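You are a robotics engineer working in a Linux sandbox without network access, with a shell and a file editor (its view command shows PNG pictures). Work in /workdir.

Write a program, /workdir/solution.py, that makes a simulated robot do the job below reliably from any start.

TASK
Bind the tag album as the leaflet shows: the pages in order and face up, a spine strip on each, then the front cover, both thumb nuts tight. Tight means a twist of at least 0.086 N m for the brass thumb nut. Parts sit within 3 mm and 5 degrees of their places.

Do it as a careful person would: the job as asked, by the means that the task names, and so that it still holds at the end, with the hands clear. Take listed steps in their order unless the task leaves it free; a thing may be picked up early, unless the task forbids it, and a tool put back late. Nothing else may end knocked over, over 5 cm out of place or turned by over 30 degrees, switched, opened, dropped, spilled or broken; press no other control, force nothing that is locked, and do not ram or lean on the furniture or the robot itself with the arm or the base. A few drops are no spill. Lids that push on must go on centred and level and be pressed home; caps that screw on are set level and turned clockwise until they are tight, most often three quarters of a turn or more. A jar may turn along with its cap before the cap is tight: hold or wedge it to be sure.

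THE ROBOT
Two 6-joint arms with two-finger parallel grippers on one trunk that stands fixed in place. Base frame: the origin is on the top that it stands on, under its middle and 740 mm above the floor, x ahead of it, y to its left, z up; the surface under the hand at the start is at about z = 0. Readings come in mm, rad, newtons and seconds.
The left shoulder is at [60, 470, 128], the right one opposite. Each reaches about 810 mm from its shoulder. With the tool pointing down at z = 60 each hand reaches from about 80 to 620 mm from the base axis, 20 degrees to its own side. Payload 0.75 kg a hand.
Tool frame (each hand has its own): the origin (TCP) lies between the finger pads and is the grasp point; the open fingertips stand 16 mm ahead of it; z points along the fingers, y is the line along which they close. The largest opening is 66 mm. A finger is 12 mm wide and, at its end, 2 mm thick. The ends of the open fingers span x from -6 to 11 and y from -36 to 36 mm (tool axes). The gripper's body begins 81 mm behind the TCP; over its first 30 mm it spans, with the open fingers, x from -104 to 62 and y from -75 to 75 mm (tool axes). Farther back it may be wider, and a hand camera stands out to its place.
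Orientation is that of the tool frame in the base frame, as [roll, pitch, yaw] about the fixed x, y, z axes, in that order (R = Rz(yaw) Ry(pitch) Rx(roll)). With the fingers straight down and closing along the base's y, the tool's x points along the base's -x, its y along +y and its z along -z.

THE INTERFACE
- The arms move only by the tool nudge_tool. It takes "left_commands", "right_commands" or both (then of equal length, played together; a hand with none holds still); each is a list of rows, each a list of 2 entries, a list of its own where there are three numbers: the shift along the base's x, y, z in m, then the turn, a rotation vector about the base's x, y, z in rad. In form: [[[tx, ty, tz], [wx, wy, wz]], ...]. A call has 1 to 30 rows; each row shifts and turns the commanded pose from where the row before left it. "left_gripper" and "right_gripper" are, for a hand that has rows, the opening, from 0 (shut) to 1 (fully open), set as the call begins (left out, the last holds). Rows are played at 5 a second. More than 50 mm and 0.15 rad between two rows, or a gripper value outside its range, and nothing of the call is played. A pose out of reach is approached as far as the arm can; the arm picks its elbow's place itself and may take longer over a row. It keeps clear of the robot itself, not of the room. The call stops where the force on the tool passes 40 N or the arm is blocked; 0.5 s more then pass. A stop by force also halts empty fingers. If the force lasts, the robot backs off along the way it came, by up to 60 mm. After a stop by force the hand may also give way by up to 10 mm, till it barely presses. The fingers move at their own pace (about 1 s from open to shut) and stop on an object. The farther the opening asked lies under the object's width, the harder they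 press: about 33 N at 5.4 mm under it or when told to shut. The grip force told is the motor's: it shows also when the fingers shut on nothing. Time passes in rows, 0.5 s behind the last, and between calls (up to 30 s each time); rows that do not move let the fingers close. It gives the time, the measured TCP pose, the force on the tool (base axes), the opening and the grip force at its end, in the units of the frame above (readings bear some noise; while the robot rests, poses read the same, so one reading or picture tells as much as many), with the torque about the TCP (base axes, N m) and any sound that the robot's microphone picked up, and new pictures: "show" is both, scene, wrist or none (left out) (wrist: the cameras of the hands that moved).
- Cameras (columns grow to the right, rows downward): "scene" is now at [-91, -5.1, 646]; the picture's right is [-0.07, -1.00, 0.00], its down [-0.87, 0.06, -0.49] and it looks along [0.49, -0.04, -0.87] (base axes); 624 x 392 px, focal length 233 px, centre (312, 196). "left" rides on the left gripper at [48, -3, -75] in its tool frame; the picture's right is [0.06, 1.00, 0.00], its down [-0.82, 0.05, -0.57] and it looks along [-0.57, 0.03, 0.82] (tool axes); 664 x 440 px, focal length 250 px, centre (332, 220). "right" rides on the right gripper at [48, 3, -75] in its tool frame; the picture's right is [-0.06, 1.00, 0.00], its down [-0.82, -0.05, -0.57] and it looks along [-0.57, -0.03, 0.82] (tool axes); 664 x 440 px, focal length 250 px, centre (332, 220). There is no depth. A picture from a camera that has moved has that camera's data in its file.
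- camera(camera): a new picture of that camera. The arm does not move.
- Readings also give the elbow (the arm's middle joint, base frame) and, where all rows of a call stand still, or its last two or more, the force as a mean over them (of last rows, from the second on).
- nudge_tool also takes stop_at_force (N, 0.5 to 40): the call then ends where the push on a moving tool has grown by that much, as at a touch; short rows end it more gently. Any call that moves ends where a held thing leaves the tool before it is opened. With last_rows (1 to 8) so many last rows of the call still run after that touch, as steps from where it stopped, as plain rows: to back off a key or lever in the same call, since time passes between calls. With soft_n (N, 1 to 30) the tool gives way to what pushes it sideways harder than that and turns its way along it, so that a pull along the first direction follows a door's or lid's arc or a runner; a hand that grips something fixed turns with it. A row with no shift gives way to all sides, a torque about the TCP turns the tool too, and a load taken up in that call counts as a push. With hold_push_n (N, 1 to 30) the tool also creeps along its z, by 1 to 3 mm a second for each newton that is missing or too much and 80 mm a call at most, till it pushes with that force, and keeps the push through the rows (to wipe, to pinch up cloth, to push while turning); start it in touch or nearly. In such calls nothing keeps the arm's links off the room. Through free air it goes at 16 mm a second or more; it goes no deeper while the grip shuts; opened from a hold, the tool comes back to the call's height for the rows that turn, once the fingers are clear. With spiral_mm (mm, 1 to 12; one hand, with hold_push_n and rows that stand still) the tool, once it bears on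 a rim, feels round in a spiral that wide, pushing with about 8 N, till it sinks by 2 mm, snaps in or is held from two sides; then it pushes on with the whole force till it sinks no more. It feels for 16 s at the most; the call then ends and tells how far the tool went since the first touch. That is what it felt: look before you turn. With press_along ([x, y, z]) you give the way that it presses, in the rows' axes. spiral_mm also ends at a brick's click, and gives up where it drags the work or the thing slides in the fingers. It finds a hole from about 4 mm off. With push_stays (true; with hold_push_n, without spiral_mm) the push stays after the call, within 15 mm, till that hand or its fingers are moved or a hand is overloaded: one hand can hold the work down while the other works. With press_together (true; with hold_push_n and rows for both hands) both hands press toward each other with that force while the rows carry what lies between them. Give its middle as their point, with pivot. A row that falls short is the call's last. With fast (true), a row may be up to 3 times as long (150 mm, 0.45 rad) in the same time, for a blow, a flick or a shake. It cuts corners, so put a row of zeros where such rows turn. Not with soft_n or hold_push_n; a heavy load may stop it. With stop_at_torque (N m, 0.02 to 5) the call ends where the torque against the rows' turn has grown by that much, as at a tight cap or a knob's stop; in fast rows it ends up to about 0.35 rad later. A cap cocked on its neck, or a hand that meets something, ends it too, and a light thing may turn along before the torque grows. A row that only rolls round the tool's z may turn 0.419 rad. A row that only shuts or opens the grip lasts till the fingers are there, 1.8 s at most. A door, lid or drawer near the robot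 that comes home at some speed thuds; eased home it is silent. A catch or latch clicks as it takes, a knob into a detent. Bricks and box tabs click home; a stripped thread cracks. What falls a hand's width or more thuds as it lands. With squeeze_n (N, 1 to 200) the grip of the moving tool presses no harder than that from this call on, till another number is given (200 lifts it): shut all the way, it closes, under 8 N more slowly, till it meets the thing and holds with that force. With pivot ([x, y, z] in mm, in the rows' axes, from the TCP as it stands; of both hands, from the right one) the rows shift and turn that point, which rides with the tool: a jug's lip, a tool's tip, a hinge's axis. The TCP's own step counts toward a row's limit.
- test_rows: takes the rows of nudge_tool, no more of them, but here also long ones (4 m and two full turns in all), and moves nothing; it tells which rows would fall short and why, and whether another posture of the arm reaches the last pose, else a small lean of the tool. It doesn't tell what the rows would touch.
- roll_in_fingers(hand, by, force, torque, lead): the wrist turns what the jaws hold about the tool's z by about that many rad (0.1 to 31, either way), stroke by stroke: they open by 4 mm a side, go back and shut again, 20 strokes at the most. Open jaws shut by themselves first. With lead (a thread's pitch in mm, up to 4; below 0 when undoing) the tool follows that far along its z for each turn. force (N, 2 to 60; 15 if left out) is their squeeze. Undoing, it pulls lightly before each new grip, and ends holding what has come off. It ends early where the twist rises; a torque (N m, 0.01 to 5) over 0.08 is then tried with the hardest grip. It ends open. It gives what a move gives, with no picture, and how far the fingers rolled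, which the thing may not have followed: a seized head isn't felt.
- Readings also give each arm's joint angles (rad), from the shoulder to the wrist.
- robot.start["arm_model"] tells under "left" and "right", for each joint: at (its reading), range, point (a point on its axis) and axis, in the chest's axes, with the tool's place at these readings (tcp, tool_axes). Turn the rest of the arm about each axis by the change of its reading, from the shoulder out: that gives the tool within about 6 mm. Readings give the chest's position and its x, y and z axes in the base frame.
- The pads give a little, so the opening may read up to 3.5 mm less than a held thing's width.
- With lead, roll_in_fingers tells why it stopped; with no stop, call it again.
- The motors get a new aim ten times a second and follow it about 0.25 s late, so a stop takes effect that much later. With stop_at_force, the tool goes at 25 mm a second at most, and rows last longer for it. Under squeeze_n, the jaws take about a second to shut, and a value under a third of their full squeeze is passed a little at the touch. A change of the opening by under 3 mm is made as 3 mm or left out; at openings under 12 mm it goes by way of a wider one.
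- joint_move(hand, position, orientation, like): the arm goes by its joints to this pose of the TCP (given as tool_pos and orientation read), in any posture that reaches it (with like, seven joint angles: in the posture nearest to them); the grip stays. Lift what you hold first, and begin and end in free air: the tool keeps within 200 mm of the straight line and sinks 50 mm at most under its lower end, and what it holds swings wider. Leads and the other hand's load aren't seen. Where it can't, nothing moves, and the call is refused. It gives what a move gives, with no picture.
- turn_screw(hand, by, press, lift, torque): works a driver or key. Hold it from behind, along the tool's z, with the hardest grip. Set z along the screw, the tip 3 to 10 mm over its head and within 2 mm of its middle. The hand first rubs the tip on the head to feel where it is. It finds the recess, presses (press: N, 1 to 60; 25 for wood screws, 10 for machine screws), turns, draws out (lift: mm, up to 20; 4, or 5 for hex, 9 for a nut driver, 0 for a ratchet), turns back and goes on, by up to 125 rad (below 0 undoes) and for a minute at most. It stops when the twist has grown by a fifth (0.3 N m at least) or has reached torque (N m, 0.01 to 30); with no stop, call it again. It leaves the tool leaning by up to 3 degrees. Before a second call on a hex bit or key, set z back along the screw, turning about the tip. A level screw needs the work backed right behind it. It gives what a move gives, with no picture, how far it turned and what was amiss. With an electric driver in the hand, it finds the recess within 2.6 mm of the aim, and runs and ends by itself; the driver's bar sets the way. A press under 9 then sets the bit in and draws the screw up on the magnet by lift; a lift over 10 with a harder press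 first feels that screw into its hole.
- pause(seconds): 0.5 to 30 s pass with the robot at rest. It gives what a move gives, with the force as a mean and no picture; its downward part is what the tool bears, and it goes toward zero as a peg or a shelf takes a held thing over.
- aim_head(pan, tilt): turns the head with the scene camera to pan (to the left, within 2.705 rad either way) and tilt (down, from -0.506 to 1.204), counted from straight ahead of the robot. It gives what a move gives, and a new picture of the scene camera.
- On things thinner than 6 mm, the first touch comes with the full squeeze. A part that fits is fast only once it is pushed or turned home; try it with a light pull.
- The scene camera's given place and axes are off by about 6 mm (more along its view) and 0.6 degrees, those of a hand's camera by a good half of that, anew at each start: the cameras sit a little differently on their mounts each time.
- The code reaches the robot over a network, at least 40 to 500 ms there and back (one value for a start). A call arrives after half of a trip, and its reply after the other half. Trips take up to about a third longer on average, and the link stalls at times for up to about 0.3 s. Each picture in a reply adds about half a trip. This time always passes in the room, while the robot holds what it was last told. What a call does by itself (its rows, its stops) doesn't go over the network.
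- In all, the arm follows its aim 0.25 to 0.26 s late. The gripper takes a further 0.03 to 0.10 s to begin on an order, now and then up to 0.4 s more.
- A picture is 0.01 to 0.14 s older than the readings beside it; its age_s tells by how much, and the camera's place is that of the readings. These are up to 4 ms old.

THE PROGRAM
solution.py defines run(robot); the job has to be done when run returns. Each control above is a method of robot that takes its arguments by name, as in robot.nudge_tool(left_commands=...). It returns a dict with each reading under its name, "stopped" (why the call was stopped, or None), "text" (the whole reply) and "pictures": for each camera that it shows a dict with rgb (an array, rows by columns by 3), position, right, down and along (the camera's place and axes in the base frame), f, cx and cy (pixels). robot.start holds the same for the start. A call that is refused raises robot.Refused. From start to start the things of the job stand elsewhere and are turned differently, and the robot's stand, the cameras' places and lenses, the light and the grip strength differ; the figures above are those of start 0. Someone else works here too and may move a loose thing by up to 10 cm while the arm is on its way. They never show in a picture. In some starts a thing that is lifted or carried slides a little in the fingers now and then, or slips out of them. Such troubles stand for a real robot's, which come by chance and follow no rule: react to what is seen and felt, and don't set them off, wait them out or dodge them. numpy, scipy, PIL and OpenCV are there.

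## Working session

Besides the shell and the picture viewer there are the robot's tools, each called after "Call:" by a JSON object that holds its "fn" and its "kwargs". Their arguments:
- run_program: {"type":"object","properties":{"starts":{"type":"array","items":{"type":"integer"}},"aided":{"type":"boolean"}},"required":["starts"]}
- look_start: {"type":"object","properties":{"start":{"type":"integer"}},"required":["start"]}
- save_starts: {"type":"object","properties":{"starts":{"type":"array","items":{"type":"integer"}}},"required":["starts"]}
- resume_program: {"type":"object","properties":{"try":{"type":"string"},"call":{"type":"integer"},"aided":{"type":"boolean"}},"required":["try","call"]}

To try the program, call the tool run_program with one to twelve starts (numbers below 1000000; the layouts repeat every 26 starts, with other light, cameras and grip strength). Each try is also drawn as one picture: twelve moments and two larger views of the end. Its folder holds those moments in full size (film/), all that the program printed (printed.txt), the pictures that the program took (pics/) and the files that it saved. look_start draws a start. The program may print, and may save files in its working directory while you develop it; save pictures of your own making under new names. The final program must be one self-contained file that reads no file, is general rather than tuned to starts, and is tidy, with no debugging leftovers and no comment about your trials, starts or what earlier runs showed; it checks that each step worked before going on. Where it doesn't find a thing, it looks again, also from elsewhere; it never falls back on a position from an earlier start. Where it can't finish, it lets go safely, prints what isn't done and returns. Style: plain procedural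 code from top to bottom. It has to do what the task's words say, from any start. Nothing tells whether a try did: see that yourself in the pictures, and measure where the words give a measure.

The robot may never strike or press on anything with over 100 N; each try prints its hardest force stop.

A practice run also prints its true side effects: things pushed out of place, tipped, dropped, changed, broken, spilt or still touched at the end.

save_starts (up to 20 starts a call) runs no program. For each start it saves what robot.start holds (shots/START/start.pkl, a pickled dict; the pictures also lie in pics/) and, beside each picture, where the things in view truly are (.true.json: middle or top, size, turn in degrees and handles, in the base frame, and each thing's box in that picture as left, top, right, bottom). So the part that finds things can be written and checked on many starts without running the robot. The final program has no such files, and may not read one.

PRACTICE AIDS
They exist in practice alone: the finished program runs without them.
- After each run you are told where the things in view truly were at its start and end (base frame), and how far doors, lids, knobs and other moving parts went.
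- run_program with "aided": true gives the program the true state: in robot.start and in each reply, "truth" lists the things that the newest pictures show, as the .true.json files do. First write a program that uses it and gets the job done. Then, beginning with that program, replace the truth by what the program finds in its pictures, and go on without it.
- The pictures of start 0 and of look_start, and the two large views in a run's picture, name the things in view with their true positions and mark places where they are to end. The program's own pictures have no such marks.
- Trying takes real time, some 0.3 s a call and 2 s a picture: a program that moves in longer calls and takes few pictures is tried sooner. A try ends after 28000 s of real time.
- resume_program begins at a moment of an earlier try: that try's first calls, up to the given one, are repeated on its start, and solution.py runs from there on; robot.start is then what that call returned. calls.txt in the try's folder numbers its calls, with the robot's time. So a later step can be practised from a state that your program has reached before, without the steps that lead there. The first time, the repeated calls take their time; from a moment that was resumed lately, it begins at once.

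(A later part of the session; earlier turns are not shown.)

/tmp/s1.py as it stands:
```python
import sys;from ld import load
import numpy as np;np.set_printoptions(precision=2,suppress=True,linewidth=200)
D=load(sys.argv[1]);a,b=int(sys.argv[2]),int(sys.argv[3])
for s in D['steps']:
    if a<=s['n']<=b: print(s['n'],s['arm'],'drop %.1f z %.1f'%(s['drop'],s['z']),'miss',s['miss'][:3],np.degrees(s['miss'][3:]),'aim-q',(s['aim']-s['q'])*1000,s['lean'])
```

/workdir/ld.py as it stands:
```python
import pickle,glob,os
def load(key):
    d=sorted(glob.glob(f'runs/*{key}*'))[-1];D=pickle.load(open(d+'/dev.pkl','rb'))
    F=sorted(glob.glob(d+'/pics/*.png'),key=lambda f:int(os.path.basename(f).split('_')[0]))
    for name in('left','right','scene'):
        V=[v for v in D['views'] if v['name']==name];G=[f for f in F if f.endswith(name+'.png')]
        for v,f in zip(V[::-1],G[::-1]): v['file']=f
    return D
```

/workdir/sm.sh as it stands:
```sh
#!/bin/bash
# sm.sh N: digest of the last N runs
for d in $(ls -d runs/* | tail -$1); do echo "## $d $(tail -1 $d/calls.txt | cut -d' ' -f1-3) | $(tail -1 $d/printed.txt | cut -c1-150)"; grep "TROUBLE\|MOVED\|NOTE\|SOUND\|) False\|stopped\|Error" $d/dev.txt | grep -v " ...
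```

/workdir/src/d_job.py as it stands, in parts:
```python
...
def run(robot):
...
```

View /workdir/pics/m.png

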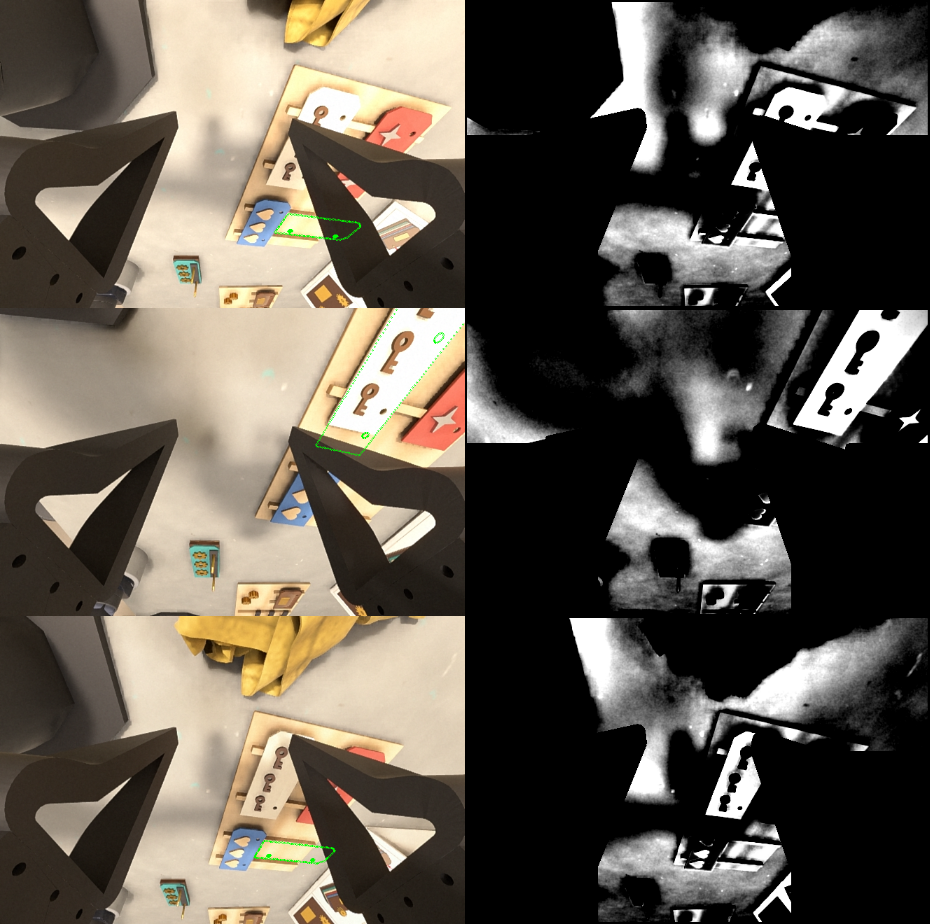

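Call:
{"fn": "run_program", "kwargs": {"starts": [1,4,6,7], "aided": true}}

```text
start 1: the program ran to its end; ended at 1910 s after 884 calls; force stops 0; side effects: album front is still touched; picture: runs/030_start1/film.png
truly, at the start (base frame, mm): album back with two posts middle [353.0, -18.0, 23.0], turned -30.0 degrees; black spine strip middle [282.0, -354.0, 16.0], turned -87.0 degrees; teal tag page middle [386.0, 195.0, 17.0], turned -98.0 degrees; black spine strip middle [324.0, -352.0, 16.0], turned -87.0 degrees; cream tag page middle [325.0, 366.0, 17.0], turned -98.0 degrees; black spine strip middle [366.0, -349.0, 16.0], turned -87.0 degrees; red tag page middle [410.0, 353.0, 17.0], turned -98.0 degrees; black spine strip middle [408.0, -347.0, 16.0], turned -87.0 degrees; blue tag page middle [301.0, 208.0, 17.0], turned -98.0 degrees; album front cover middle [379.0, -188.0, 16.0], turned -87.0 degrees; brass thumb nut middle [286.0, -162.0, 13.0], turned -87.0 degrees; brass thumb nut middle [273.0, -206.0, 13.0], turned 3.0 degrees; tag page board middle [355.0, 281.0, 7.0], turned -98.0 degrees; album parts board middle [341.0, -271.0, 7.0], turned -87.0 degrees; tag album leaflet middle [591.0, 55.0, 133.0], turned -93.0 degrees
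truly, at the end (base frame, mm): album back with two posts middle [284.0, 461.0, 89.0], turned -33.0 degrees; teal tag page middle [274.0, 461.0, 85.0], turned -33.0 degrees; cream tag page middle [280.0, 460.0, 86.0], turned -33.0 degrees; red tag page middle [285.0, 460.0, 90.0], turned -33.0 degrees; black spine strip middle [293.0, 477.0, 88.0], turned -33.0 degrees; blue tag page middle [290.0, 460.0, 92.0], turned -33.0 degrees; album front cover middle [295.0, 461.0, 93.0], turned -33.0 degrees; brass thumb nut middle [284.0, -162.0, 13.0], turned -86.0 degrees; brass thumb nut middle [320.0, 467.0, 56.0], turned 75.0 degrees; napkin middle [300.0, -553.0, 20.0], its own corners [[291.0, -465.0, 1.0], [278.0, -535.0, 6.0], [290.0, -657.0, 1.0], [381.0, -493.0, 1.0]], 24% lying open; tag page board middle [340.0, 396.0, 7.0], turned -99.0 degrees; rumpled yellow t-shirt middle [287.0, 590.0, 28.0], its own corners (two of the hem, then the upper outer ends) [[223.0, 599.0, 2.0], [260.0, 517.0, 5.0], [274.0, 517.0, 22.0], [243.0, 659.0, 1.0]], the middle of its top edge [390.0, 570.0, 2.0], 19% lying open; album parts board middle [339.0, -270.0, 7.0], turned -86.0 degrees; red ribbon reel middle [625.0, -450.0, 12.0], turned -90.0 degrees; pad of kraft card middle [645.0, 570.0, 9.0], turned -83.0 degrees; cone of jute string middle [695.0, -610.0, 61.0], turned 90.0 degrees
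trying again: the right arm was stopped: stopped in row 7 (right hand): the held thing left the tool; the commanded pose is now the measured one
trying again: the back is not to be seen
trying again: the right arm fell short
trying again: the back is not to be seen
                                                                                             ~~~^^^^^^^
KeyError: 'yaw'

start 4: the program ran to its end; ended at 1432 s after 714 calls; force stops 0; side effects: album front is still touched; picture: runs/030_start4/film.png
truly, at the start (base frame, mm): album back with two posts middle [303.0, -141.0, 23.0], turned -31.0 degrees; black spine strip middle [282.0, -450.0, 16.0], turned -90.0 degrees; teal tag page middle [384.0, 105.0, 17.0], turned -92.0 degrees; black spine strip middle [324.0, -450.0, 16.0], turned -90.0 degrees; cream tag page middle [303.0, 268.0, 17.0], turned -92.0 degrees; black spine strip middle [366.0, -450.0, 16.0], turned -90.0 degrees; red tag page middle [389.0, 265.0, 17.0], turned -92.0 degrees; black spine strip middle [408.0, -450.0, 16.0], turned -90.0 degrees; blue tag page middle [298.0, 108.0, 17.0], turned -92.0 degrees; album front cover middle [388.0, -290.0, 16.0], turned -90.0 degrees; brass thumb nut middle [297.0, -274.0, 13.0], turned 139.0 degrees; brass thumb nut middle [297.0, -322.0, 13.0], turned -90.0 degrees; rumpled yellow t-shirt middle [290.0, 474.0, 28.0], its own corners (two of the hem, then the upper outer ends) [[227.0, 492.0, 2.0], [256.0, 405.0, 2.0], [286.0, 378.0, 1.0], [246.0, 556.0, 1.0]], the middle of its top edge [389.0, 453.0, 2.0], 20% lying open; album parts board middle [345.0, -370.0, 7.0], turned -90.0 degrees; napkin middle [300.0, -653.0, 20.0], its own corners [[291.0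, -565.0, 1.0], [277.0, -635.0, 6.0], [290.0, -757.0, 1.0], [381.0, -594.0, 1.0]], 24% lying open; pad of kraft card middle [645.0, 470.0, 9.0], turned -83.0 degrees
truly, at the end (base frame, mm): album back with two posts middle [134.0, 74.0, 92.0], turned -101.0 degrees; teal tag page middle [134.0, 76.0, 81.0], turned -100.0 degrees; cream tag page middle [134.0, 75.0, 87.0], turned -100.0 degrees; red tag page middle [134.0, 74.0, 93.0], turned -101.0 degrees; black spine strip middle [151.0, 70.0, 100.0], turned -101.0 degrees; blue tag page middle [134.0, 74.0, 99.0], turned -101.0 degrees; album front cover middle [134.0, 73.0, 104.0], turned -101.0 degrees; brass thumb nut middle [144.0, 28.0, 106.0], turned 101.0 degrees; brass thumb nut middle [297.0, -322.0, 13.0], turned -90.0 degrees; album parts board middle [345.0, -370.0, 7.0], turned -90.0 degrees; napkin middle [300.0, -653.0, 20.0], its own corners [[291.0, -565.0, 1.0], [277.0, -635.0, 6.0], [290.0, -757.0, 1.0], [381.0, -594.0, 1.0]], 24% lying open; tag page board middle [344.0, 187.0, 7.0], turned -92.0 degrees; red ribbon reel middle [625.0, -550.0, 12.0], turned -90.0 degrees; rumpled yellow t-shirt middle [290.0, 474.0, 28.0], its own corners (two of the hem, then the upper outer ends) [[227.0, 492.0, 2.0], [256.0, 405.0, 2.0], [286.0, 378.0, 1.0], [246.0, 556.0, 1.0]], the middle of its top edge [389.0, 453.0, 2.0], 20% lying open
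trying again: it found no way there; nothing moved
trying again: it found no way there; nothing moved
trying again: it found no way there; nothing moved
trying again: it found no way there; nothing moved
trying again: it found no way there; nothing moved
trying again: it found no way there; nothing moved
trying again: it found no way there; nothing moved
trying again: it found no way there; nothing moved
trying again: it found no way there; nothing moved
trying again: it found no way there; nothing moved
trying again: it found no way there; nothing moved
trying again: it found no way there; nothing moved
trying again: it found no way there; nothing moved
trying again: it found no way there; nothing moved
Not done: tightening the right nut, setting on the left nut, tightening the left nut, clearing the hands

start 6: the program ran to its end; ended at 2392 s after 1221 calls; force stops 0; side effects: none; picture: runs/030_start6/film.png
truly, at the start (base frame, mm): album back with two posts middle [338.0, -20.0, 23.0], turned 16.0 degrees; black spine strip middle [282.0, -400.0, 16.0], turned -90.0 degrees; teal tag page middle [385.0, 167.0, 17.0], turned -90.0 degrees; black spine strip middle [324.0, -400.0, 16.0], turned -90.0 degrees; cream tag page middle [299.0, 327.0, 17.0], turned -90.0 degrees; black spine strip middle [366.0, -400.0, 16.0], turned -90.0 degrees; red tag page middle [385.0, 327.0, 17.0], turned -90.0 degrees; black spine strip middle [408.0, -400.0, 16.0], turned -90.0 degrees; blue tag page middle [299.0, 167.0, 17.0], turned -90.0 degrees; album front cover middle [388.0, -240.0, 16.0], turned -90.0 degrees; brass thumb nut middle [297.0, -208.0, 13.0], turned -90.0 degrees; brass thumb nut middle [297.0, -272.0, 13.0], turned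 -90.0 degrees; album parts board middle [345.0, -320.0, 7.0], turned -90.0 degrees; tag page board middle [342.0, 247.0, 7.0], turned -90.0 degrees; tag album leaflet middle [581.0, -40.0, 133.0], turned -99.0 degrees; napkin middle [300.0, -603.0, 20.0], its own corners [[291.0, -515.0, 1.0], [278.0, -585.0, 6.0], [290.0, -707.0, 1.0], [381.0, -543.0, 1.0]], 24% lying open
truly, at the end (base frame, mm): album back with two posts middle [183.0, -11.0, 28.0], turned -75.0 degrees; teal tag page middle [173.0, -14.0, 28.0], turned -75.0 degrees; cream tag page middle [178.0, -13.0, 28.0], turned -75.0 degrees; red tag page middle [184.0, -12.0, 28.0], turned -75.0 degrees; blue tag page middle [190.0, -9.0, 28.0], turned -75.0 degrees; album front cover middle [195.0, -9.0, 29.0], turned -75.0 degrees; brass thumb nut middle [215.0, -46.0, 12.0], turned -79.0 degrees; brass thumb nut middle [312.0, -336.0, 13.0], turned -83.0 degrees; rumpled yellow t-shirt middle [290.0, 524.0, 28.0], its own corners (two of the hem, then the upper outer ends) [[227.0, 542.0, 2.0], [256.0, 455.0, 2.0], [286.0, 428.0, 1.0], [246.0, 606.0, 1.0]], the middle of its top edge [389.0, 503.0, 2.0], 20% lying open; napkin middle [300.0, -603.0, 20.0], its own corners [[291.0, -515.0, 1.0], [278.0, -585.0, 6.0], [290.0, -707.0, 1.0], [381.0, -543.0, 1.0]], 24% lying open; album parts board middle [345.0, -320.0, 7.0], turned -90.0 degrees; tag page board middle [342.0, 247.0, 7.0], turned -90.0 degrees; red ribbon reel middle [625.0, -500.0, 12.0], turned -90.0 degrees; pad of kraft card middle [645.0, 520.0, 9.0], turned -83.0 degrees
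trying again: the nut is not in the hand
trying again: the nut does not go onto its post
trying again: the back is not in the hand
trying again: the nut is not to be seen on its post
trying again: the nut is not to be seen on its post
trying again: the nut is not to be seen on its post
trying again: the nut is not to be seen on its post
trying again: the nut is not to be seen on its post
Not done: tightening the right nut, setting on the left nut, tightening the left nut

start 7: the program ran to its end; ended at 3072 s after 1541 calls; force stops 0; side effects: none; picture: runs/030_start7/film.png
truly, at the start (base frame, mm): album back with two posts middle [320.0, 139.0, 23.0], turned 157.0 degrees; black spine strip middle [270.0, -254.0, 16.0], turned -91.0 degrees; teal tag page middle [388.0, 290.0, 17.0], turned -90.0 degrees; black spine strip middle [312.0, -254.0, 16.0], turned -91.0 degrees; cream tag page middle [302.0, 450.0, 17.0], turned -90.0 degrees; black spine strip middle [354.0, -255.0, 16.0], turned -91.0 degrees; red tag page middle [388.0, 450.0, 17.0], turned -90.0 degrees; black spine strip middle [396.0, -256.0, 16.0], turned -91.0 degrees; blue tag page middle [302.0, 290.0, 17.0], turned -90.0 degrees; album front cover middle [378.0, -95.0, 16.0], turned -91.0 degrees; brass thumb nut middle [288.0, -62.0, 13.0], turned -91.0 degrees; brass thumb nut middle [284.0, -137.0, 13.0], turned -24.0 degrees; tag page board middle [345.0, 370.0, 7.0], turned -90.0 degrees; album parts board middle [334.0, -175.0, 7.0], turned -91.0 degrees; tag album leaflet middle [616.0, 165.0, 133.0], turned -96.0 degrees; rumpled yellow t-shirt middle [290.0, 674.0, 28.0], its own corners (two of the hem, then the upper outer ends) [[227.0,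 692.0, 2.0], [255.0, 605.0, 2.0], [286.0, 578.0, 1.0], [246.0, 756.0, 1.0]], the middle of its top edge [389.0, 653.0, 2.0], 20% lying open
truly, at the end (base frame, mm): album back with two posts middle [203.0, 345.0, 26.0], turned -9.0 degrees; teal tag page middle [203.0, 345.0, 15.0], turned -8.0 degrees; cream tag page middle [203.0, 345.0, 21.0], turned -9.0 degrees; red tag page middle [202.0, 345.0, 27.0], turned -9.0 degrees; blue tag page middle [203.0, 345.0, 33.0], turned -9.0 degrees; album front cover middle [202.0, 346.0, 38.0], turned -9.0 degrees; brass thumb nut middle [288.0, -62.0, 13.0], turned -91.0 degrees; brass thumb nut middle [246.0, 355.0, 48.0], turned 41.0 degrees; napkin middle [300.0, -453.0, 20.0], its own corners [[291.0, -365.0, 1.0], [278.0, -435.0, 6.0], [290.0, -557.0, 1.0], [381.0, -393.0, 1.0]], 24% lying open; tag page board middle [357.0, 381.0, 7.0], turned -87.0 degrees; rumpled yellow t-shirt middle [290.0, 674.0, 28.0], its own corners (two of the hem, then the upper outer ends) [[227.0, 692.0, 2.0], [255.0, 605.0, 2.0], [286.0, 579.0, 1.0], [246.0, 756.0, 1.0]], the middle of its top edge [389.0, 653.0, 2.0], 20% lying open; album parts board middle [334.0, -174.0, 7.0], turned -91.0 degrees; red ribbon reel middle [625.0, -350.0, 12.0], turned -90.0 degrees; cone of jute string middle [695.0, -510.0, 61.0], turned 90.0 degrees; pad of kraft card middle [645.0, 670.0, 9.0], turned -83.0 degrees
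trying again: the left arm was stopped: stopped in row 22 (left hand): the held thing left the tool; the commanded pose is now the measured one
trying again: the back is not to be seen
trying again: the left arm was stopped: stopped in row 17 (left hand): the held thing left the tool; the commanded pose is now the measured one
trying again: the left arm was stopped: stopped in row 6 (left hand): the held thing left the tool; the commanded pose is now the measured one
trying again: the left arm was stopped: stopped in row 3 (left hand): the held thing left the tool; the commanded pose is now the measured one
trying again: the left arm was stopped: stopped in row 6 (left hand): the held thing left the tool; the commanded pose is now the measured one
trying again: the left arm was stopped: stopped in row 7 (left hand): the held thing left the tool; the commanded pose is now the measured one
trying again: the right arm was stopped: stopped in row 8 (right hand): the held thing left the tool; the commanded pose is now the measured one
trying again: the nut is not to be seen on its post
trying again: the nut is not to be seen on its post
trying again: the nut is not to be seen on its post
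trying again: the nut is not to be seen on its post
trying again: the nut is not to be seen on its post
trying again: the nut is not to be seen on its post
Not done: tightening the right nut, setting on the left nut, tightening the left nut
```

```bash
cd /workdir; ./sm.sh 4 14
```

```text
## runs/030_start1 884 1909.3 s | 
[34] nudge_tool {} stopped in row 7 (right hand): the held thing left the tool; the commanded pose is now the measured one 
[34] pick TROUBLE the right arm was stopped: stopped in row 7 (right hand): the held thing left the tool; the commanded pose is now the measured one
[34] set_up_album TROUBLE the right arm was stopped: stopped in row 7 (right hand): the held thing left the tool; the commanded pose is now the measured one
[86] find TROUBLE the back is not to be seen
[86] set_up_album TROUBLE the back is not to be seen
[103] set_up_album TROUBLE the right arm fell short
[154] find TROUBLE the back is not to be seen
[154] set_up_album TROUBLE the back is not to be seen
[884] MOVED album back with two posts [144.0, 67.0, 90.0] -87.0 [284.0, 456.0, 89.0] -35.0 66
[884] MOVED red tag page [144.0, 67.0, 92.0] -87.0 [285.0, 456.0, 90.0] -35.0 66
[884] MOVED blue tag page [144.0, 66.0, 98.0] -87.0 [291.0, 456.0, 92.0] -35.0 66
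[884] MOVED album front cover [145.0, 65.0, 103.0] -87.0 [296.0, 456.0, 93.0] -35.0 66
[884] MOVED tag page board [355.0, 281.0, 7.0] -98.0 [340.0, 396.0, 7.0] -99.0 0
    if old and length(np.subtract(old['centre'], t['centre'])) > 8 and not any(a.load for a in job.arms) and t['centre'][0] > 190: _say('MOVED', t['name'], old['centre'],
## runs/030_start4 700 1426.8 s | Not done: tightening the right nut, setting on the left nut, tightening the left nut, clearing the hands
## runs/030_start6 1221 2391.4 s | Not done: tightening the right nut, setting on the left nut, tightening the left nut
[474] pick TROUBLE the nut is not in the hand
[474] set_nut TROUBLE the nut is not in the hand
[482] CHECK (1,) False (163.6 -2.5 9.0 | 0.00 0.00 -90.23)
[578] set_nut TROUBLE the nut does not go onto its post
[812] CHECK (1,) False (172.7 -3.6 9.0 | 0.00 0.00 -88.97)
[819] MOVED blue tag page [187.0, 4.0, 36.0] -83.0 [194.0, 8.0, 28.0] -71.0 87
[819] MOVED album front cover [189.0, 3.0, 41.0] -83.0 [199.0, 8.0, 29.0] -71.0 87
[828] MOVED album front cover [199.0, 8.0, 29.0] -71.0 [191.0, 6.0, 29.0] -75.0 88
[828] pick TROUBLE the back is not in the hand
[828] regain_album TROUBLE the back is not in the hand
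[877] find TROUBLE the cover is not to be seen
[880] CHECK (1,) False (178.4 -2.6 9.0 | 0.00 0.00 -83.23)
[903] grip_nut TROUBLE the nut is not to be seen on its post
[903] tighten TROUBLE the nut is not to be seen on its post
## runs/030_start7 1541 3072.1 s | Not done: tightening the right nut, setting on the left nut, tightening the left nut
[40] nudge_tool {} stopped in row 22 (left hand): the held thing left the tool; the commanded pose is now the measured one 
[40] set_up_album TROUBLE the left arm was stopped: stopped in row 22 (left hand): the held thing left the tool; the commanded pose is now the measured one
[93] find TROUBLE the back is not to be seen
[93] set_up_album TROUBLE the back is not to be seen
[377] nudge_tool {} stopped in row 17 (left hand): the held thing left the tool; the commanded pose is now the measured one 
[377] bind TROUBLE the left arm was stopped: stopped in row 17 (left hand): the held thing left the tool; the commanded pose is now the measured one
[385] CHECK ('red page', 4) False (153.4 -1.4 9.0 | 0.00 0.00 -90.05)
[409] nudge_tool {} stopped in row 6 (left hand): the held thing left the tool; the commanded pose is now the measured one 
[409] pick TROUBLE the left arm was stopped: stopped in row 6 (left hand): the held thing left the tool; the commanded pose is now the measured one
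[409] bind TROUBLE the left arm was stopped: stopped in row 6 (left hand): the held thing left the tool; the commanded pose is now the measured one
[417] CHECK ('red page', 4) False (153.5 -1.5 9.0 | 0.00 0.00 -90.09)
[436] nudge_tool {} stopped in row 3 (left hand): the held thing left the tool; the commanded pose is now the measured one 
[436] bind TROUBLE the left arm was stopped: stopped in row 3 (left hand): the held thing left the tool; the commanded pose is now the measured one
[444] CHECK ('red page', 4) False (153.2 -1.2 9.0 | 0.00 0.00 -90.01)
```

View /workdir/runs/030_start4/film.png

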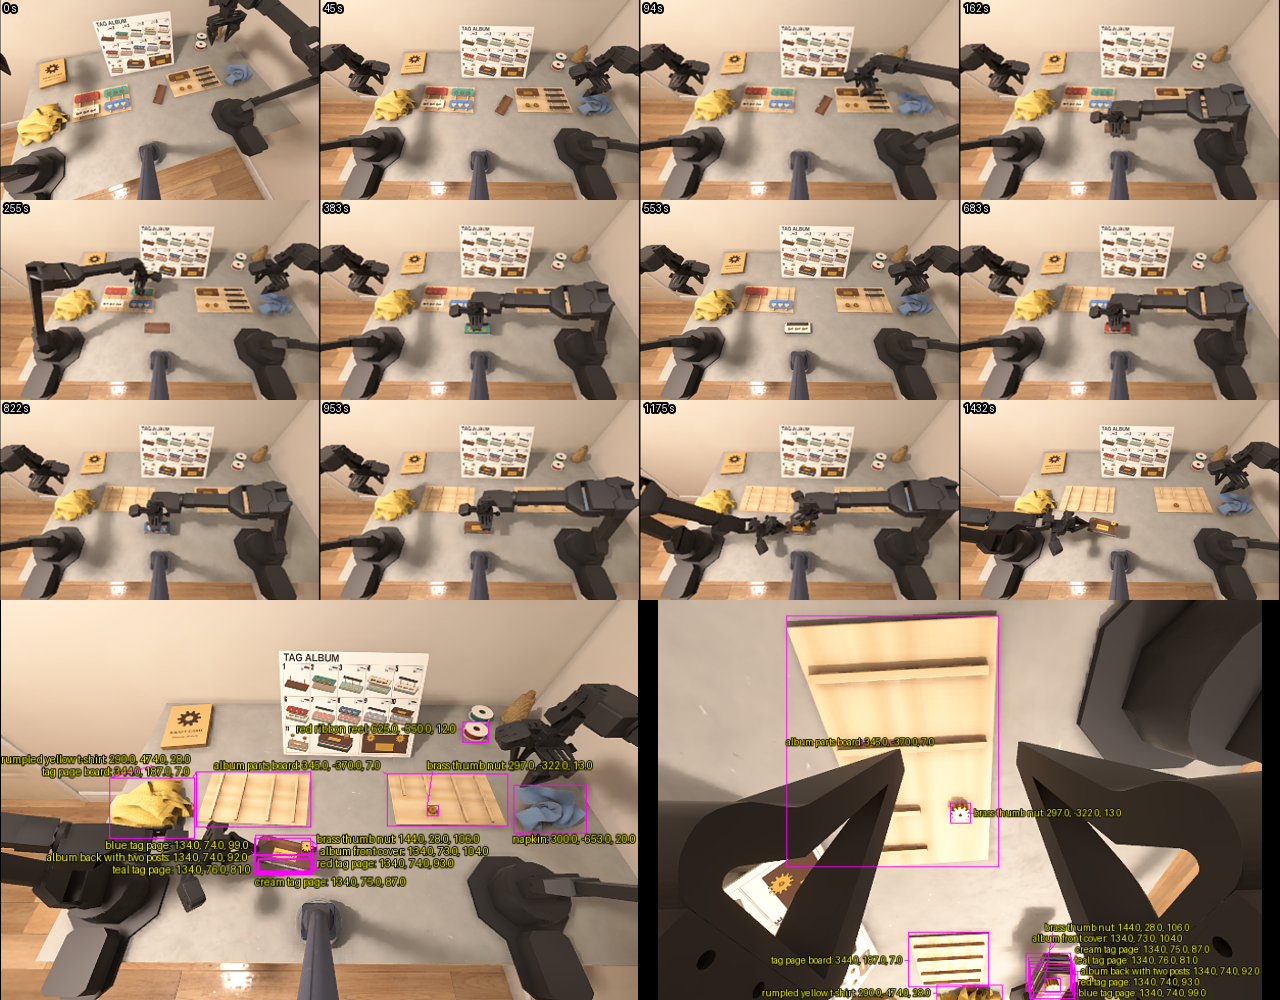

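```bash
cd /workdir && for s in 4 1; do awk '/== tighten \[1\]/{p=1} p' runs/030_start$s/dev.txt | grep -v "  nut\| fit \|  measure" | cut -c1-190 > /tmp/o.txt; head -12 /tmp/o.txt; echo ...; grep -n "stopped" /tmp/o.txt | head -3; tail -32 /tmp/o.txt | head -28; done; ls runs/030_start4/film
```

```text
[497] == tighten [1]
[506]   descend True z 51.2 [-0.58  0.94  0.38] [ 0.21 -0.26 -0.42] F [0.5, -0.3, 2.2]
[512] hold [-0.7, 3.6, 11.3] [-0.6   1.74 -0.97]
[526]   descend True z 60.5 [ 0.47 -0.05 -0.06] [-0.19  0.33  0.34] F [0.3, 0.7, 1.0]
[529]   grip 0.0 (1.8 0.3 6.0 | 179.93 -0.07 -60.25) z 60.3 23.1 (169.2 -34.8 54.3 | 0.00 0.00 -90.26) [-0.6, 0.1, 9.6]
[529]    truth album back  [160.0, 10.0, 22.0] -89.0 0 [0.0, 45.0]
[529]    truth brass thumb [178.0, -31.0, 48.0] 136.0 0 [41.0, 55.0]
[537]   grip 2.1 (2.6 -0.4 6.5 | 179.60 -0.35 -60.62) z 60.6 23.4 (169.2 -35.3 54.1 | 0.00 0.00 -89.26) [-0.4, 0.6, 9.8]
[537]    truth album back  [160.0, 10.0, 22.0] -89.0 0 [0.0, 45.0]
[537]    truth brass thumb [177.0, -31.0, 48.0] 16.0 0 [41.0, 54.0]
[544]   grip 4.2 (1.6 -0.1 5.6 | 179.67 -0.39 -60.65) z 59.4 23.1 (168.7 -35.5 53.8 | 0.00 0.00 -88.37) [0.8, -0.2, 9.5]
[544]    truth album back  [159.0, 10.0, 23.0] -90.0 0 [0.0, 45.0]
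...
62:[676] nudge_tool {'stop_at_torque': 0.16} stopped in row 4 (right hand): the torque grew by the amount asked; the commanded pose is now the measured one 
66:[694] nudge_tool {'stop_at_torque': 0.16} stopped in row 4 (right hand): the torque grew by the amount asked; the commanded pose is now the measured one 
[609]   grip 20.9 (3.5 0.1 6.2 | 179.67 0.07 -60.70) z 57.9 23.4 (159.7 -39.4 51.7 | 0.00 0.00 -88.99) [0.6, -0.1, 10.1]
[609]    truth album back  [155.0, 8.0, 22.0] -95.0 0 [0.0, 45.0]
[609]    truth brass thumb [168.0, -36.0, 45.0] 17.0 0 [39.0, 52.0]
[618]   grip 23.0 (3.4 0.0 6.3 | 179.82 0.06 -60.18) z 57.7 23.4 (159.4 -39.7 51.4 | 0.00 0.00 -88.77) [-1.1, 0.7, 9.9]
[618]    truth album back  [155.0, 8.0, 22.0] -95.0 0 [0.0, 45.0]
[618]    truth brass thumb [168.0, -36.0, 45.0] -103.0 0 [39.0, 52.0]
[626]   grip 25.1 (2.7 0.1 6.4 | 179.32 -0.08 -60.60) z 57.5 23.4 (159.4 -39.4 51.1 | 0.00 0.00 -89.54) [0.2, -0.3, 9.4]
[626]    truth album back  [155.0, 8.0, 22.0] -95.0 0 [0.0, 45.0]
[626]    truth brass thumb [168.0, -36.0, 45.0] 136.0 0 [38.0, 51.0]
[636]   grip 27.2 (2.7 -0.2 5.0 | 179.53 0.02 -60.13) z 55.9 23.4 (158.5 -40.1 50.9 | 0.00 0.00 -88.92) [-0.1, 0.8, 10.3]
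[636]    truth album back  [154.0, 7.0, 22.0] -96.0 0 [0.0, 45.0]
[636]    truth brass thumb [167.0, -36.0, 45.0] 17.0 0 [38.0, 51.0]
[642]   grip 29.3 (3.7 -0.1 4.8 | 179.26 0.46 -61.52) z 55.5 23.4 (158.3 -39.9 50.6 | 0.00 0.00 -89.24) [-0.3, -1.0, 8.9]
[642]    truth album back  [154.0, 7.0, 23.0] -96.0 0 [0.0, 45.0]
[642]    truth brass thumb [166.0, -36.0, 44.0] -103.0 0 [38.0, 51.0]
[650]   grip 31.4 (3.8 -0.1 7.1 | 179.61 0.11 -60.22) z 57.5 23.4 (155.4 -40.6 50.3 | 0.00 0.00 -87.45) [0.9, -0.5, 9.0]
[650]    truth album back  [152.0, 7.0, 23.0] -98.0 0 [0.0, 45.0]
[650]    truth brass thumb [164.0, -37.0, 44.0] 138.0 0 [38.0, 51.0]
[657]   grip 33.5 (2.6 -0.1 8.4 | 179.40 0.21 -60.46) z 58.4 23.4 (155.3 -41.0 50.1 | 0.00 0.00 -89.51) [0.1, -0.4, 8.5]
[657]    truth album back  [152.0, 7.0, 23.0] -98.0 0 [0.0, 45.0]
[657]    truth brass thumb [164.0, -37.0, 44.0] 16.0 0 [37.0, 50.0]
[667]   grip 35.6 (3.1 -0.0 6.4 | -179.98 0.48 -60.77) z 56.2 23.4 (152.4 -41.7 49.8 | 0.00 0.00 -88.27) [-0.5, -0.7, 9.4]
[667]    truth album back  [151.0, 6.0, 22.0] -99.0 0 [0.0, 45.0]
[667]    truth brass thumb [161.0, -38.0, 44.0] -102.0 0 [37.0, 50.0]
[675]   grip 37.7 (3.2 -0.2 7.8 | 179.57 0.13 -60.27) z 57.3 23.4 (151.1 -41.9 49.5 | 0.00 0.00 -88.72) [0.2, -0.2, 9.7]
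[675]    truth album back  [150.0, 6.0, 22.0] -100.0 0 [0.0, 45.0]
[675]    truth brass thumb [159.0, -38.0, 43.0] 137.0 0 [37.0, 50.0]
[676] nudge_tool {'stop_at_torque': 0.16} stopped in row 4 (right hand): the torque grew by the amount asked; the commanded pose is now the measured one 
[651] == tighten [1]
[658]   descend True z 51.2 [ 0.72 -0.4   0.15] [-0.32 -0.23  0.11] F [0.1, 0.1, 1.7]
[669] hold [-0.1, -3.1, 12.1] [-1.26  1.42 -1.62]
[684]   descend True z 60.5 [-0.23 -0.15  0.39] [ 0.01  0.23 -0.51] F [0.5, 0.7, 2.2]
[687]   grip 0.0 (3.3 -0.0 5.6 | 179.70 0.10 -59.80) z 59.9 23.3 (178.5 -49.4 54.3 | 0.00 0.00 -90.49) [0.6, -0.2, 13.9]
[687]    truth album back  [158.0, -3.0, 22.0] -89.0 0 [0.0, 45.0]
[687]    truth brass thumb [176.0, -45.0, 48.0] 15.0 0 [42.0, 55.0]
[698]   grip 2.1 (3.4 0.0 7.5 | 179.35 -0.19 -59.62) z 61.6 23.3 (178.9 -48.7 54.1 | 0.00 0.00 -89.88) [0.4, -0.4, 13.3]
[698]    truth album back  [159.0, -3.0, 22.0] -89.0 0 [0.0, 45.0]
[698]    truth brass thumb [176.0, -44.0, 48.0] -104.0 0 [41.0, 54.0]
[709]   grip 4.2 (5.0 -0.2 7.6 | 179.26 0.56 -60.14) z 61.5 23.3 (178.8 -48.6 53.8 | 0.00 0.00 -89.88) [-0.7, 0.0, 13.0]
[709]    truth album back  [159.0, -2.0, 22.0] -89.0 0 [0.0, 45.0]
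...
62:[862] nudge_tool {'stop_at_torque': 0.16} stopped in row 6 (right hand): the torque grew by the amount asked; the commanded pose is now the measured one 
66:[877] nudge_tool {'stop_at_torque': 0.16} stopped in row 5 (right hand): the torque grew by the amount asked; the commanded pose is now the measured one 
    while steps and see_through(*steps[0][1:]):
                    ~~~~~~~~~~~^^^^^^^^^^^^^^^
  File "solution.py", line 1211, in see_through
    step(*details)
    ~~~~^^^^^^^^^^
  File "solution.py", line 1278, in g
    try: r = f(*a, **o)
             ~^^^^^^^^^
  File "solution.py", line 1187, in tighten
    return clear_hands()
  File "solution.py", line 1278, in g
    try: r = f(*a, **o)
             ~^^^^^^^^^
  File "solution.py", line 901, in clear_hands
    stop_holding(arm)
    ~~~~~~~~~~~~^^^^^
  File "solution.py", line 1136, in stop_holding
    swing(arm, parking(arm), arm.upright)
    ~~~~~^^^^^^^^^^^^^^^^^^^^^^^^^^^^^^^^
  File "solution.py", line 304, in swing
    reply = note(job.robot.joint_move(hand=arm.name, position=pose[:3, 3].tolist(), like=np.insert(q, 2, 0).tolist(),
                 ~~~~~~~~~~~~~~~~~~~~^^^^^^^^^^^^^^^^^^^^^^^^^^^^^^^^^^^^^^^^^^^^^^^^^^^^^^^^^^^^^^^^^^^^^^^^^^^^^^^^
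                                      orientation=Rotation.from_matrix(pose[:3, :3]).as_euler("xyz").tolist()))
                                      ^^^^^^^^^^^^^^^^^^^^^^^^^^^^^^^^^^^^^^^^^^^^^^^^^^^^^^^^^^^^^^^^^^^^^^^^
  File "solution.py", line 1267, in g
    _watch(r)
    ~~~~~~^^^
  File "solution.py", line 1326, in _watch
00_0s.png
01_45s.png
02_94s.png
03_162s.png
04_255s.png
05_383s.png
06_553s.png
07_683s.png
08_822s.png
09_953s.png
10_1175s.png
11_1432s.png
```

```bash
cd /workdir && python3 -c "
import subprocess
for k,a,b in (('030_start4',506,513),('030_start4',676,700),('030_start1',658,670),('030_start1',862,884)):
    print(k);print(subprocess.run(['python3','-c',open('/tmp/s1.py').read(),k,str(a),str(b)],capture_output=True,text=True,cwd='/workdir').stdout)"; grep "^\[6[789]" runs/030_start4/dev.txt | grep -v "  nut\|fit" | tail -8 | cut -c1-200;  python3 sh.py 030_start4 527,673,691 1 3
```

```text
030_start4
506 left drop 2.0 z 50.8 miss [ 0.57  0.99 -1.66] [0.17 0.02 0.1 ] aim-q [-5.13 -3.34  1.46 -8.89 -8.11  1.22] [-1.  1.  1. -1. -1.  1.]
507 left drop 2.0 z 48.2 miss [-0.58  0.94 -5.62] [ 0.21 -0.26 -0.42] aim-q [ -5.92  -3.13  -2.96 -10.5    1.28   2.23] [-1.  1.  1. -1. -1.  1.]
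508 left drop 2.0 z 47.2 miss [-0.22 -0.17 -3.  ] [ 0.21 -0.25 -0.43] aim-q [-4.56 -1.81 -2.29 -7.89  2.81  0.72] [-1.  1.  1. -1. -1.  1.]
509 left drop 2.0 z 46.7 miss [-0.66  0.37 -2.13] [ 0.44 -0.2  -0.43] aim-q [-3.89  3.01 -1.24 -1.46  0.54  0.72] [-1.  1.  1. -1. -1.  1.]
510 left drop 2.0 z 46.4 miss [-0.37  0.7  -1.65] [ 0.46 -0.02 -0.14] aim-q [-4.45  6.79 -0.49 -4.28  3.8   2.46] [-1.  1.  1. -1. -1.  1.]
511 left drop 2.0 z 46.0 miss [-0.5   1.24 -1.38] [ 0.69  0.02 -0.19] aim-q [-1.26  6.52 -0.04  9.05 12.65 -7.57] [-1.  1.  1. -1.  1.  1.]
512 left drop 2.0 z 46.0 miss [-0.61  1.68 -0.99] [ 0.82 -0.06 -0.03] aim-q [-4.43  9.03  1.65 -5.04 14.89  3.32] [-1.  1.  1. -1.  1.  1.]

030_start4
678 left drop 2.0 z 51.3 miss [-1.61  3.4  -2.63] [0.82 0.28 0.1 ] aim-q [  0.62 -13.94   4.69   0.23   1.33   1.07] [-1. -1.  1. -1.  1.  1.]
679 left drop 2.0 z 49.1 miss [-1.92  3.89 -6.43] [1.22 0.34 0.  ] aim-q [  0.77 -14.85   2.62  -5.61   5.52   0.38] [-1. -1.  1. -1.  1.  1.]
680 left drop 2.0 z 47.4 miss [-1.9   0.92 -4.09] [ 0.58 -0.   -0.31] aim-q [ 0.66  6.39  4.11  4.22 10.87 -2.88] [-1.  1.  1. -1.  1.  1.]
681 left drop 2.0 z 47.2 miss [-0.97  1.33 -2.36] [0.45 0.09 0.09] aim-q [ -3.06   9.33   5.65 -12.9   11.31   9.9 ] [-1.  1.  1. -1.  1.  1.]
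682 left drop 2.0 z 47.1 miss [-0.97  1.3  -2.16] [ 0.42  0.2  -0.13] aim-q [-1.3  10.24  6.65 -3.48 18.19  5.6 ] [-1.  1.  1. -1.  1.  1.]
683 left drop 2.0 z 46.8 miss [-0.9   1.77 -2.1 ] [0.64 0.3  0.1 ] aim-q [-0.08 14.03 10.06 -1.13 12.23  3.44] [-1.  1.  1. -1.  1.  1.]
684 left drop 2.0 z 46.9 miss [-1.07  1.5  -1.74] [0.31 0.18 0.09] aim-q [ 0.36 17.19 12.42  2.05 12.37  2.85] [-1.  1.  1. -1. -1.  1.]
685 left drop 2.0 z 46.6 miss [-0.98  1.73 -1.87] [0.42 0.26 0.2 ] aim-q [-2.1  17.04 11.51 -8.17 24.29  7.62] [-1.  1.  1. -1. -1.  1.]
686 left drop 2.0 z 45.8 miss [-0.92  1.68 -1.61] [ 0.76  0.27 -0.01] aim-q [ -4.2   19.59  15.56 -18.65  17.12  12.07] [-1.  1.  1. -1.  1.  1.]
687 left drop 2.0 z 45.7 miss [-0.86  1.45 -0.71] [ 0.27  0.06 -0.25] aim-q [ -4.18  25.47  15.38 -18.78  22.3   12.31] [-1.  1.  1. -1. -1.  1.]
690 right drop 1.1 z 55.0 miss [ 1.79  0.11 -1.63] [  0.08  -0.16 -18.67] aim-q [ 1.07 11.75  1.21 -0.9   2.85 20.71] [ 0.  1.  1. -1. -1.  1.]
691 right drop -0.0 z 54.6 miss [-1.4  -0.44  0.76] [ 0.12  0.79 -7.63] aim-q [ 1.41 11.95 -0.59 -2.63  4.87 27.71] [0. 1. 1. 1. 1. 1.]

030_start1
658 left drop 2.2 z 51.1 miss [ 0.48  0.17 -3.38] [ 0.03 -0.03  0.07] aim-q [-3.71 -6.04 -2.22 10.03 -5.94 -8.13] [-1.  1.  1. -1. -1.  1.]
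659 left drop 2.0 z 49.2 miss [ 0.72 -0.4  -5.85] [-0.32 -0.23  0.11] aim-q [ -1.85  -6.04  -0.     9.4  -12.56 -12.46] [-1.  1.  1. -1. -1.  1.]
660 left drop 2.0 z 48.0 miss [-0.17 -0.26 -3.89] [-0.37 -0.47 -0.17] aim-q [ -1.67  -4.7   -0.24   4.9  -11.74  -8.55] [-1.  1.  1. -1. -1.  1.]
661 left drop 2.0 z 47.8 miss [-0.67 -0.12 -2.72] [-0.22 -0.4  -0.27] aim-q [ -0.39  -1.53   0.85   7.12 -10.78  -9.11] [-1.  1.  1. -1. -1.  1.]
662 left drop 2.0 z 47.5 miss [-1.19  0.57 -2.61] [ 0.05 -0.3  -0.25] aim-q [-1.57  0.19  0.7   3.02 -0.44 -3.82] [-1.  1.  1. -1. -1.  1.]
663 left drop 2.0 z 47.0 miss [-1.23  1.45 -2.43] [ 0.47 -0.08 -0.21] aim-q [-3.01  1.3   2.38 -1.69  2.21  3.4 ] [-1.  1.  1. -1. -1.  1.]
664 left drop 2.0 z 47.0 miss [-1.01  1.53 -1.94] [ 0.47  0.12 -0.12] aim-q [-2.86  1.82  3.42 -3.94 10.7   5.71] [-1.  1.  1. -1. -1.  1.]
665 left drop 2.0 z 46.8 miss [-1.35  1.9  -2.01] [ 0.73  0.22 -0.16] aim-q [ 0.27  3.38  5.5  12.79 12.47 -7.63] [-1.  1.  1. -1.  1.  1.]
666 left drop 2.0 z 46.8 miss [-1.16  1.82 -1.71] [0.62 0.04 0.05] aim-q [ 0.45  4.62  6.82 11.99 18.43 -6.71] [-1.  1.  1. -1.  1.  1.]
667 left drop 2.0 z 46.6 miss [-1.32  1.9  -1.74] [0.73 0.08 0.03] aim-q [-1.12  5.76  8.21  3.05 23.61 -3.31] [-1.  1.  1. -1.  1.  1.]
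668 left drop 2.0 z 46.5 miss [-1.39  1.84 -1.61] [ 0.75 -0.03 -0.2 ] aim-q [-0.62  9.18 10.23  6.54 21.82 -3.43] [-1.  1.  1. -1.  1.  1.]
669 left drop 2.0 z 46.7 miss [-1.16  1.48 -1.46] [ 0.51  0.01 -0.05] aim-q [ 0.95 12.09 10.86 12.88 25.66 -7.08] [-1.  1.  1. -1.  1.  1.]

030_start1
864 left drop 2.0 z 47.2 miss [-2.42  0.63 -1.82] [0.89 0.01 0.03] aim-q [ 8.43  3.9  -8.8   0.26  3.01  6.35] [ 1.  1. -1.  1.  1.  1.]
865 left drop 2.0 z 47.1 miss [-1.62  1.11 -2.22] [ 0.92 -0.4  -0.54] aim-q [ 7.29  6.03 -7.7  -1.63  6.35  7.46] [ 1.  1. -1.  1.  1.  1.]
866 left drop 2.0 z 47.2 miss [-1.27  1.32 -2.08] [ 0.81 -0.44 -0.52] aim-q [  4.42  10.42   3.42 -12.64   5.02  15.59] [1. 1. 1. 1. 1. 1.]
867 left drop 2.0 z 47.2 miss [-0.86  1.07 -2.1 ] [ 0.62 -0.44 -0.62] aim-q [ 7.92 13.02  3.82  3.4   9.61  4.54] [1. 1. 1. 1. 1. 1.]
868 left drop 2.0 z 47.1 miss [-0.98  1.27 -2.18] [ 0.76 -0.47 -0.39] aim-q [  3.45  15.76   4.18 -16.47  12.79  23.74] [1. 1. 1. 1. 1. 1.]
869 left drop 2.0 z 46.9 miss [-0.72  1.17 -2.03] [ 0.66 -0.17 -0.48] aim-q [  3.06  18.59   5.74 -16.17  12.87  21.14] [1. 1. 1. 1. 1. 1.]
870 left drop 2.0 z 46.9 miss [-0.47  1.28 -1.79] [ 0.58 -0.33 -0.52] aim-q [ 5.54 22.32  8.31 -3.67 10.11  9.31] [1. 1. 1. 1. 1. 1.]
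873 right drop 0.0 z 55.1 miss [ 1.3  -0.53 -0.25] [ 0.48 -0.76 -7.87] aim-q [  3.23 -16.28   9.54 -12.79  -6.38  28.67] [ 0. -1.  1. -1. -1.  1.]
874 right drop -0.0 z 55.6 miss [-0.94 -1.49  0.57] [ 0.17 -0.03 -3.5 ] aim-q [  3.03 -14.74   8.71 -12.97  -3.36  25.69] [ 0. -1.  1. -1. -1.  1.]

[675]   grip 37.7 (3.2 -0.2 7.8 | 179.57 0.13 -60.27) z 57.3 23.4 (151.1 -41.9 49.5 | 0.00 0.00 -88.72) [0.2, -0.2, 9.7]
[675]    truth album back  [150.0, 6.0, 22.0] -100.0 0 [0.0, 45.0]
[675]    truth brass thumb [159.0, -38.0, 43.0] 137.0 0 [37.0, 50.0]
[676] nudge_tool {'stop_at_torque': 0.16} stopped in row 4 (right hand): the torque grew by the amount asked; the commanded pose is now the measured one 
[693]   grip 38.0 (2.6 -0.2 5.2 | 179.77 -0.33 -86.96) z 54.7 23.4 (150.8 -42.5 49.5 | 0.00 0.00 -78.24) [-0.8, 0.9, 13.2]
[693]    truth album back  [150.0, 5.0, 23.0] -100.0 0 [0.0, 45.0]
[693]    truth brass thumb [159.0, -39.0, 43.0] 118.0 0 [37.0, 50.0]
[694] nudge_tool {'stop_at_torque': 0.16} stopped in row 4 (right hand): the torque grew by the amount asked; the commanded pose is now the measured one 
```

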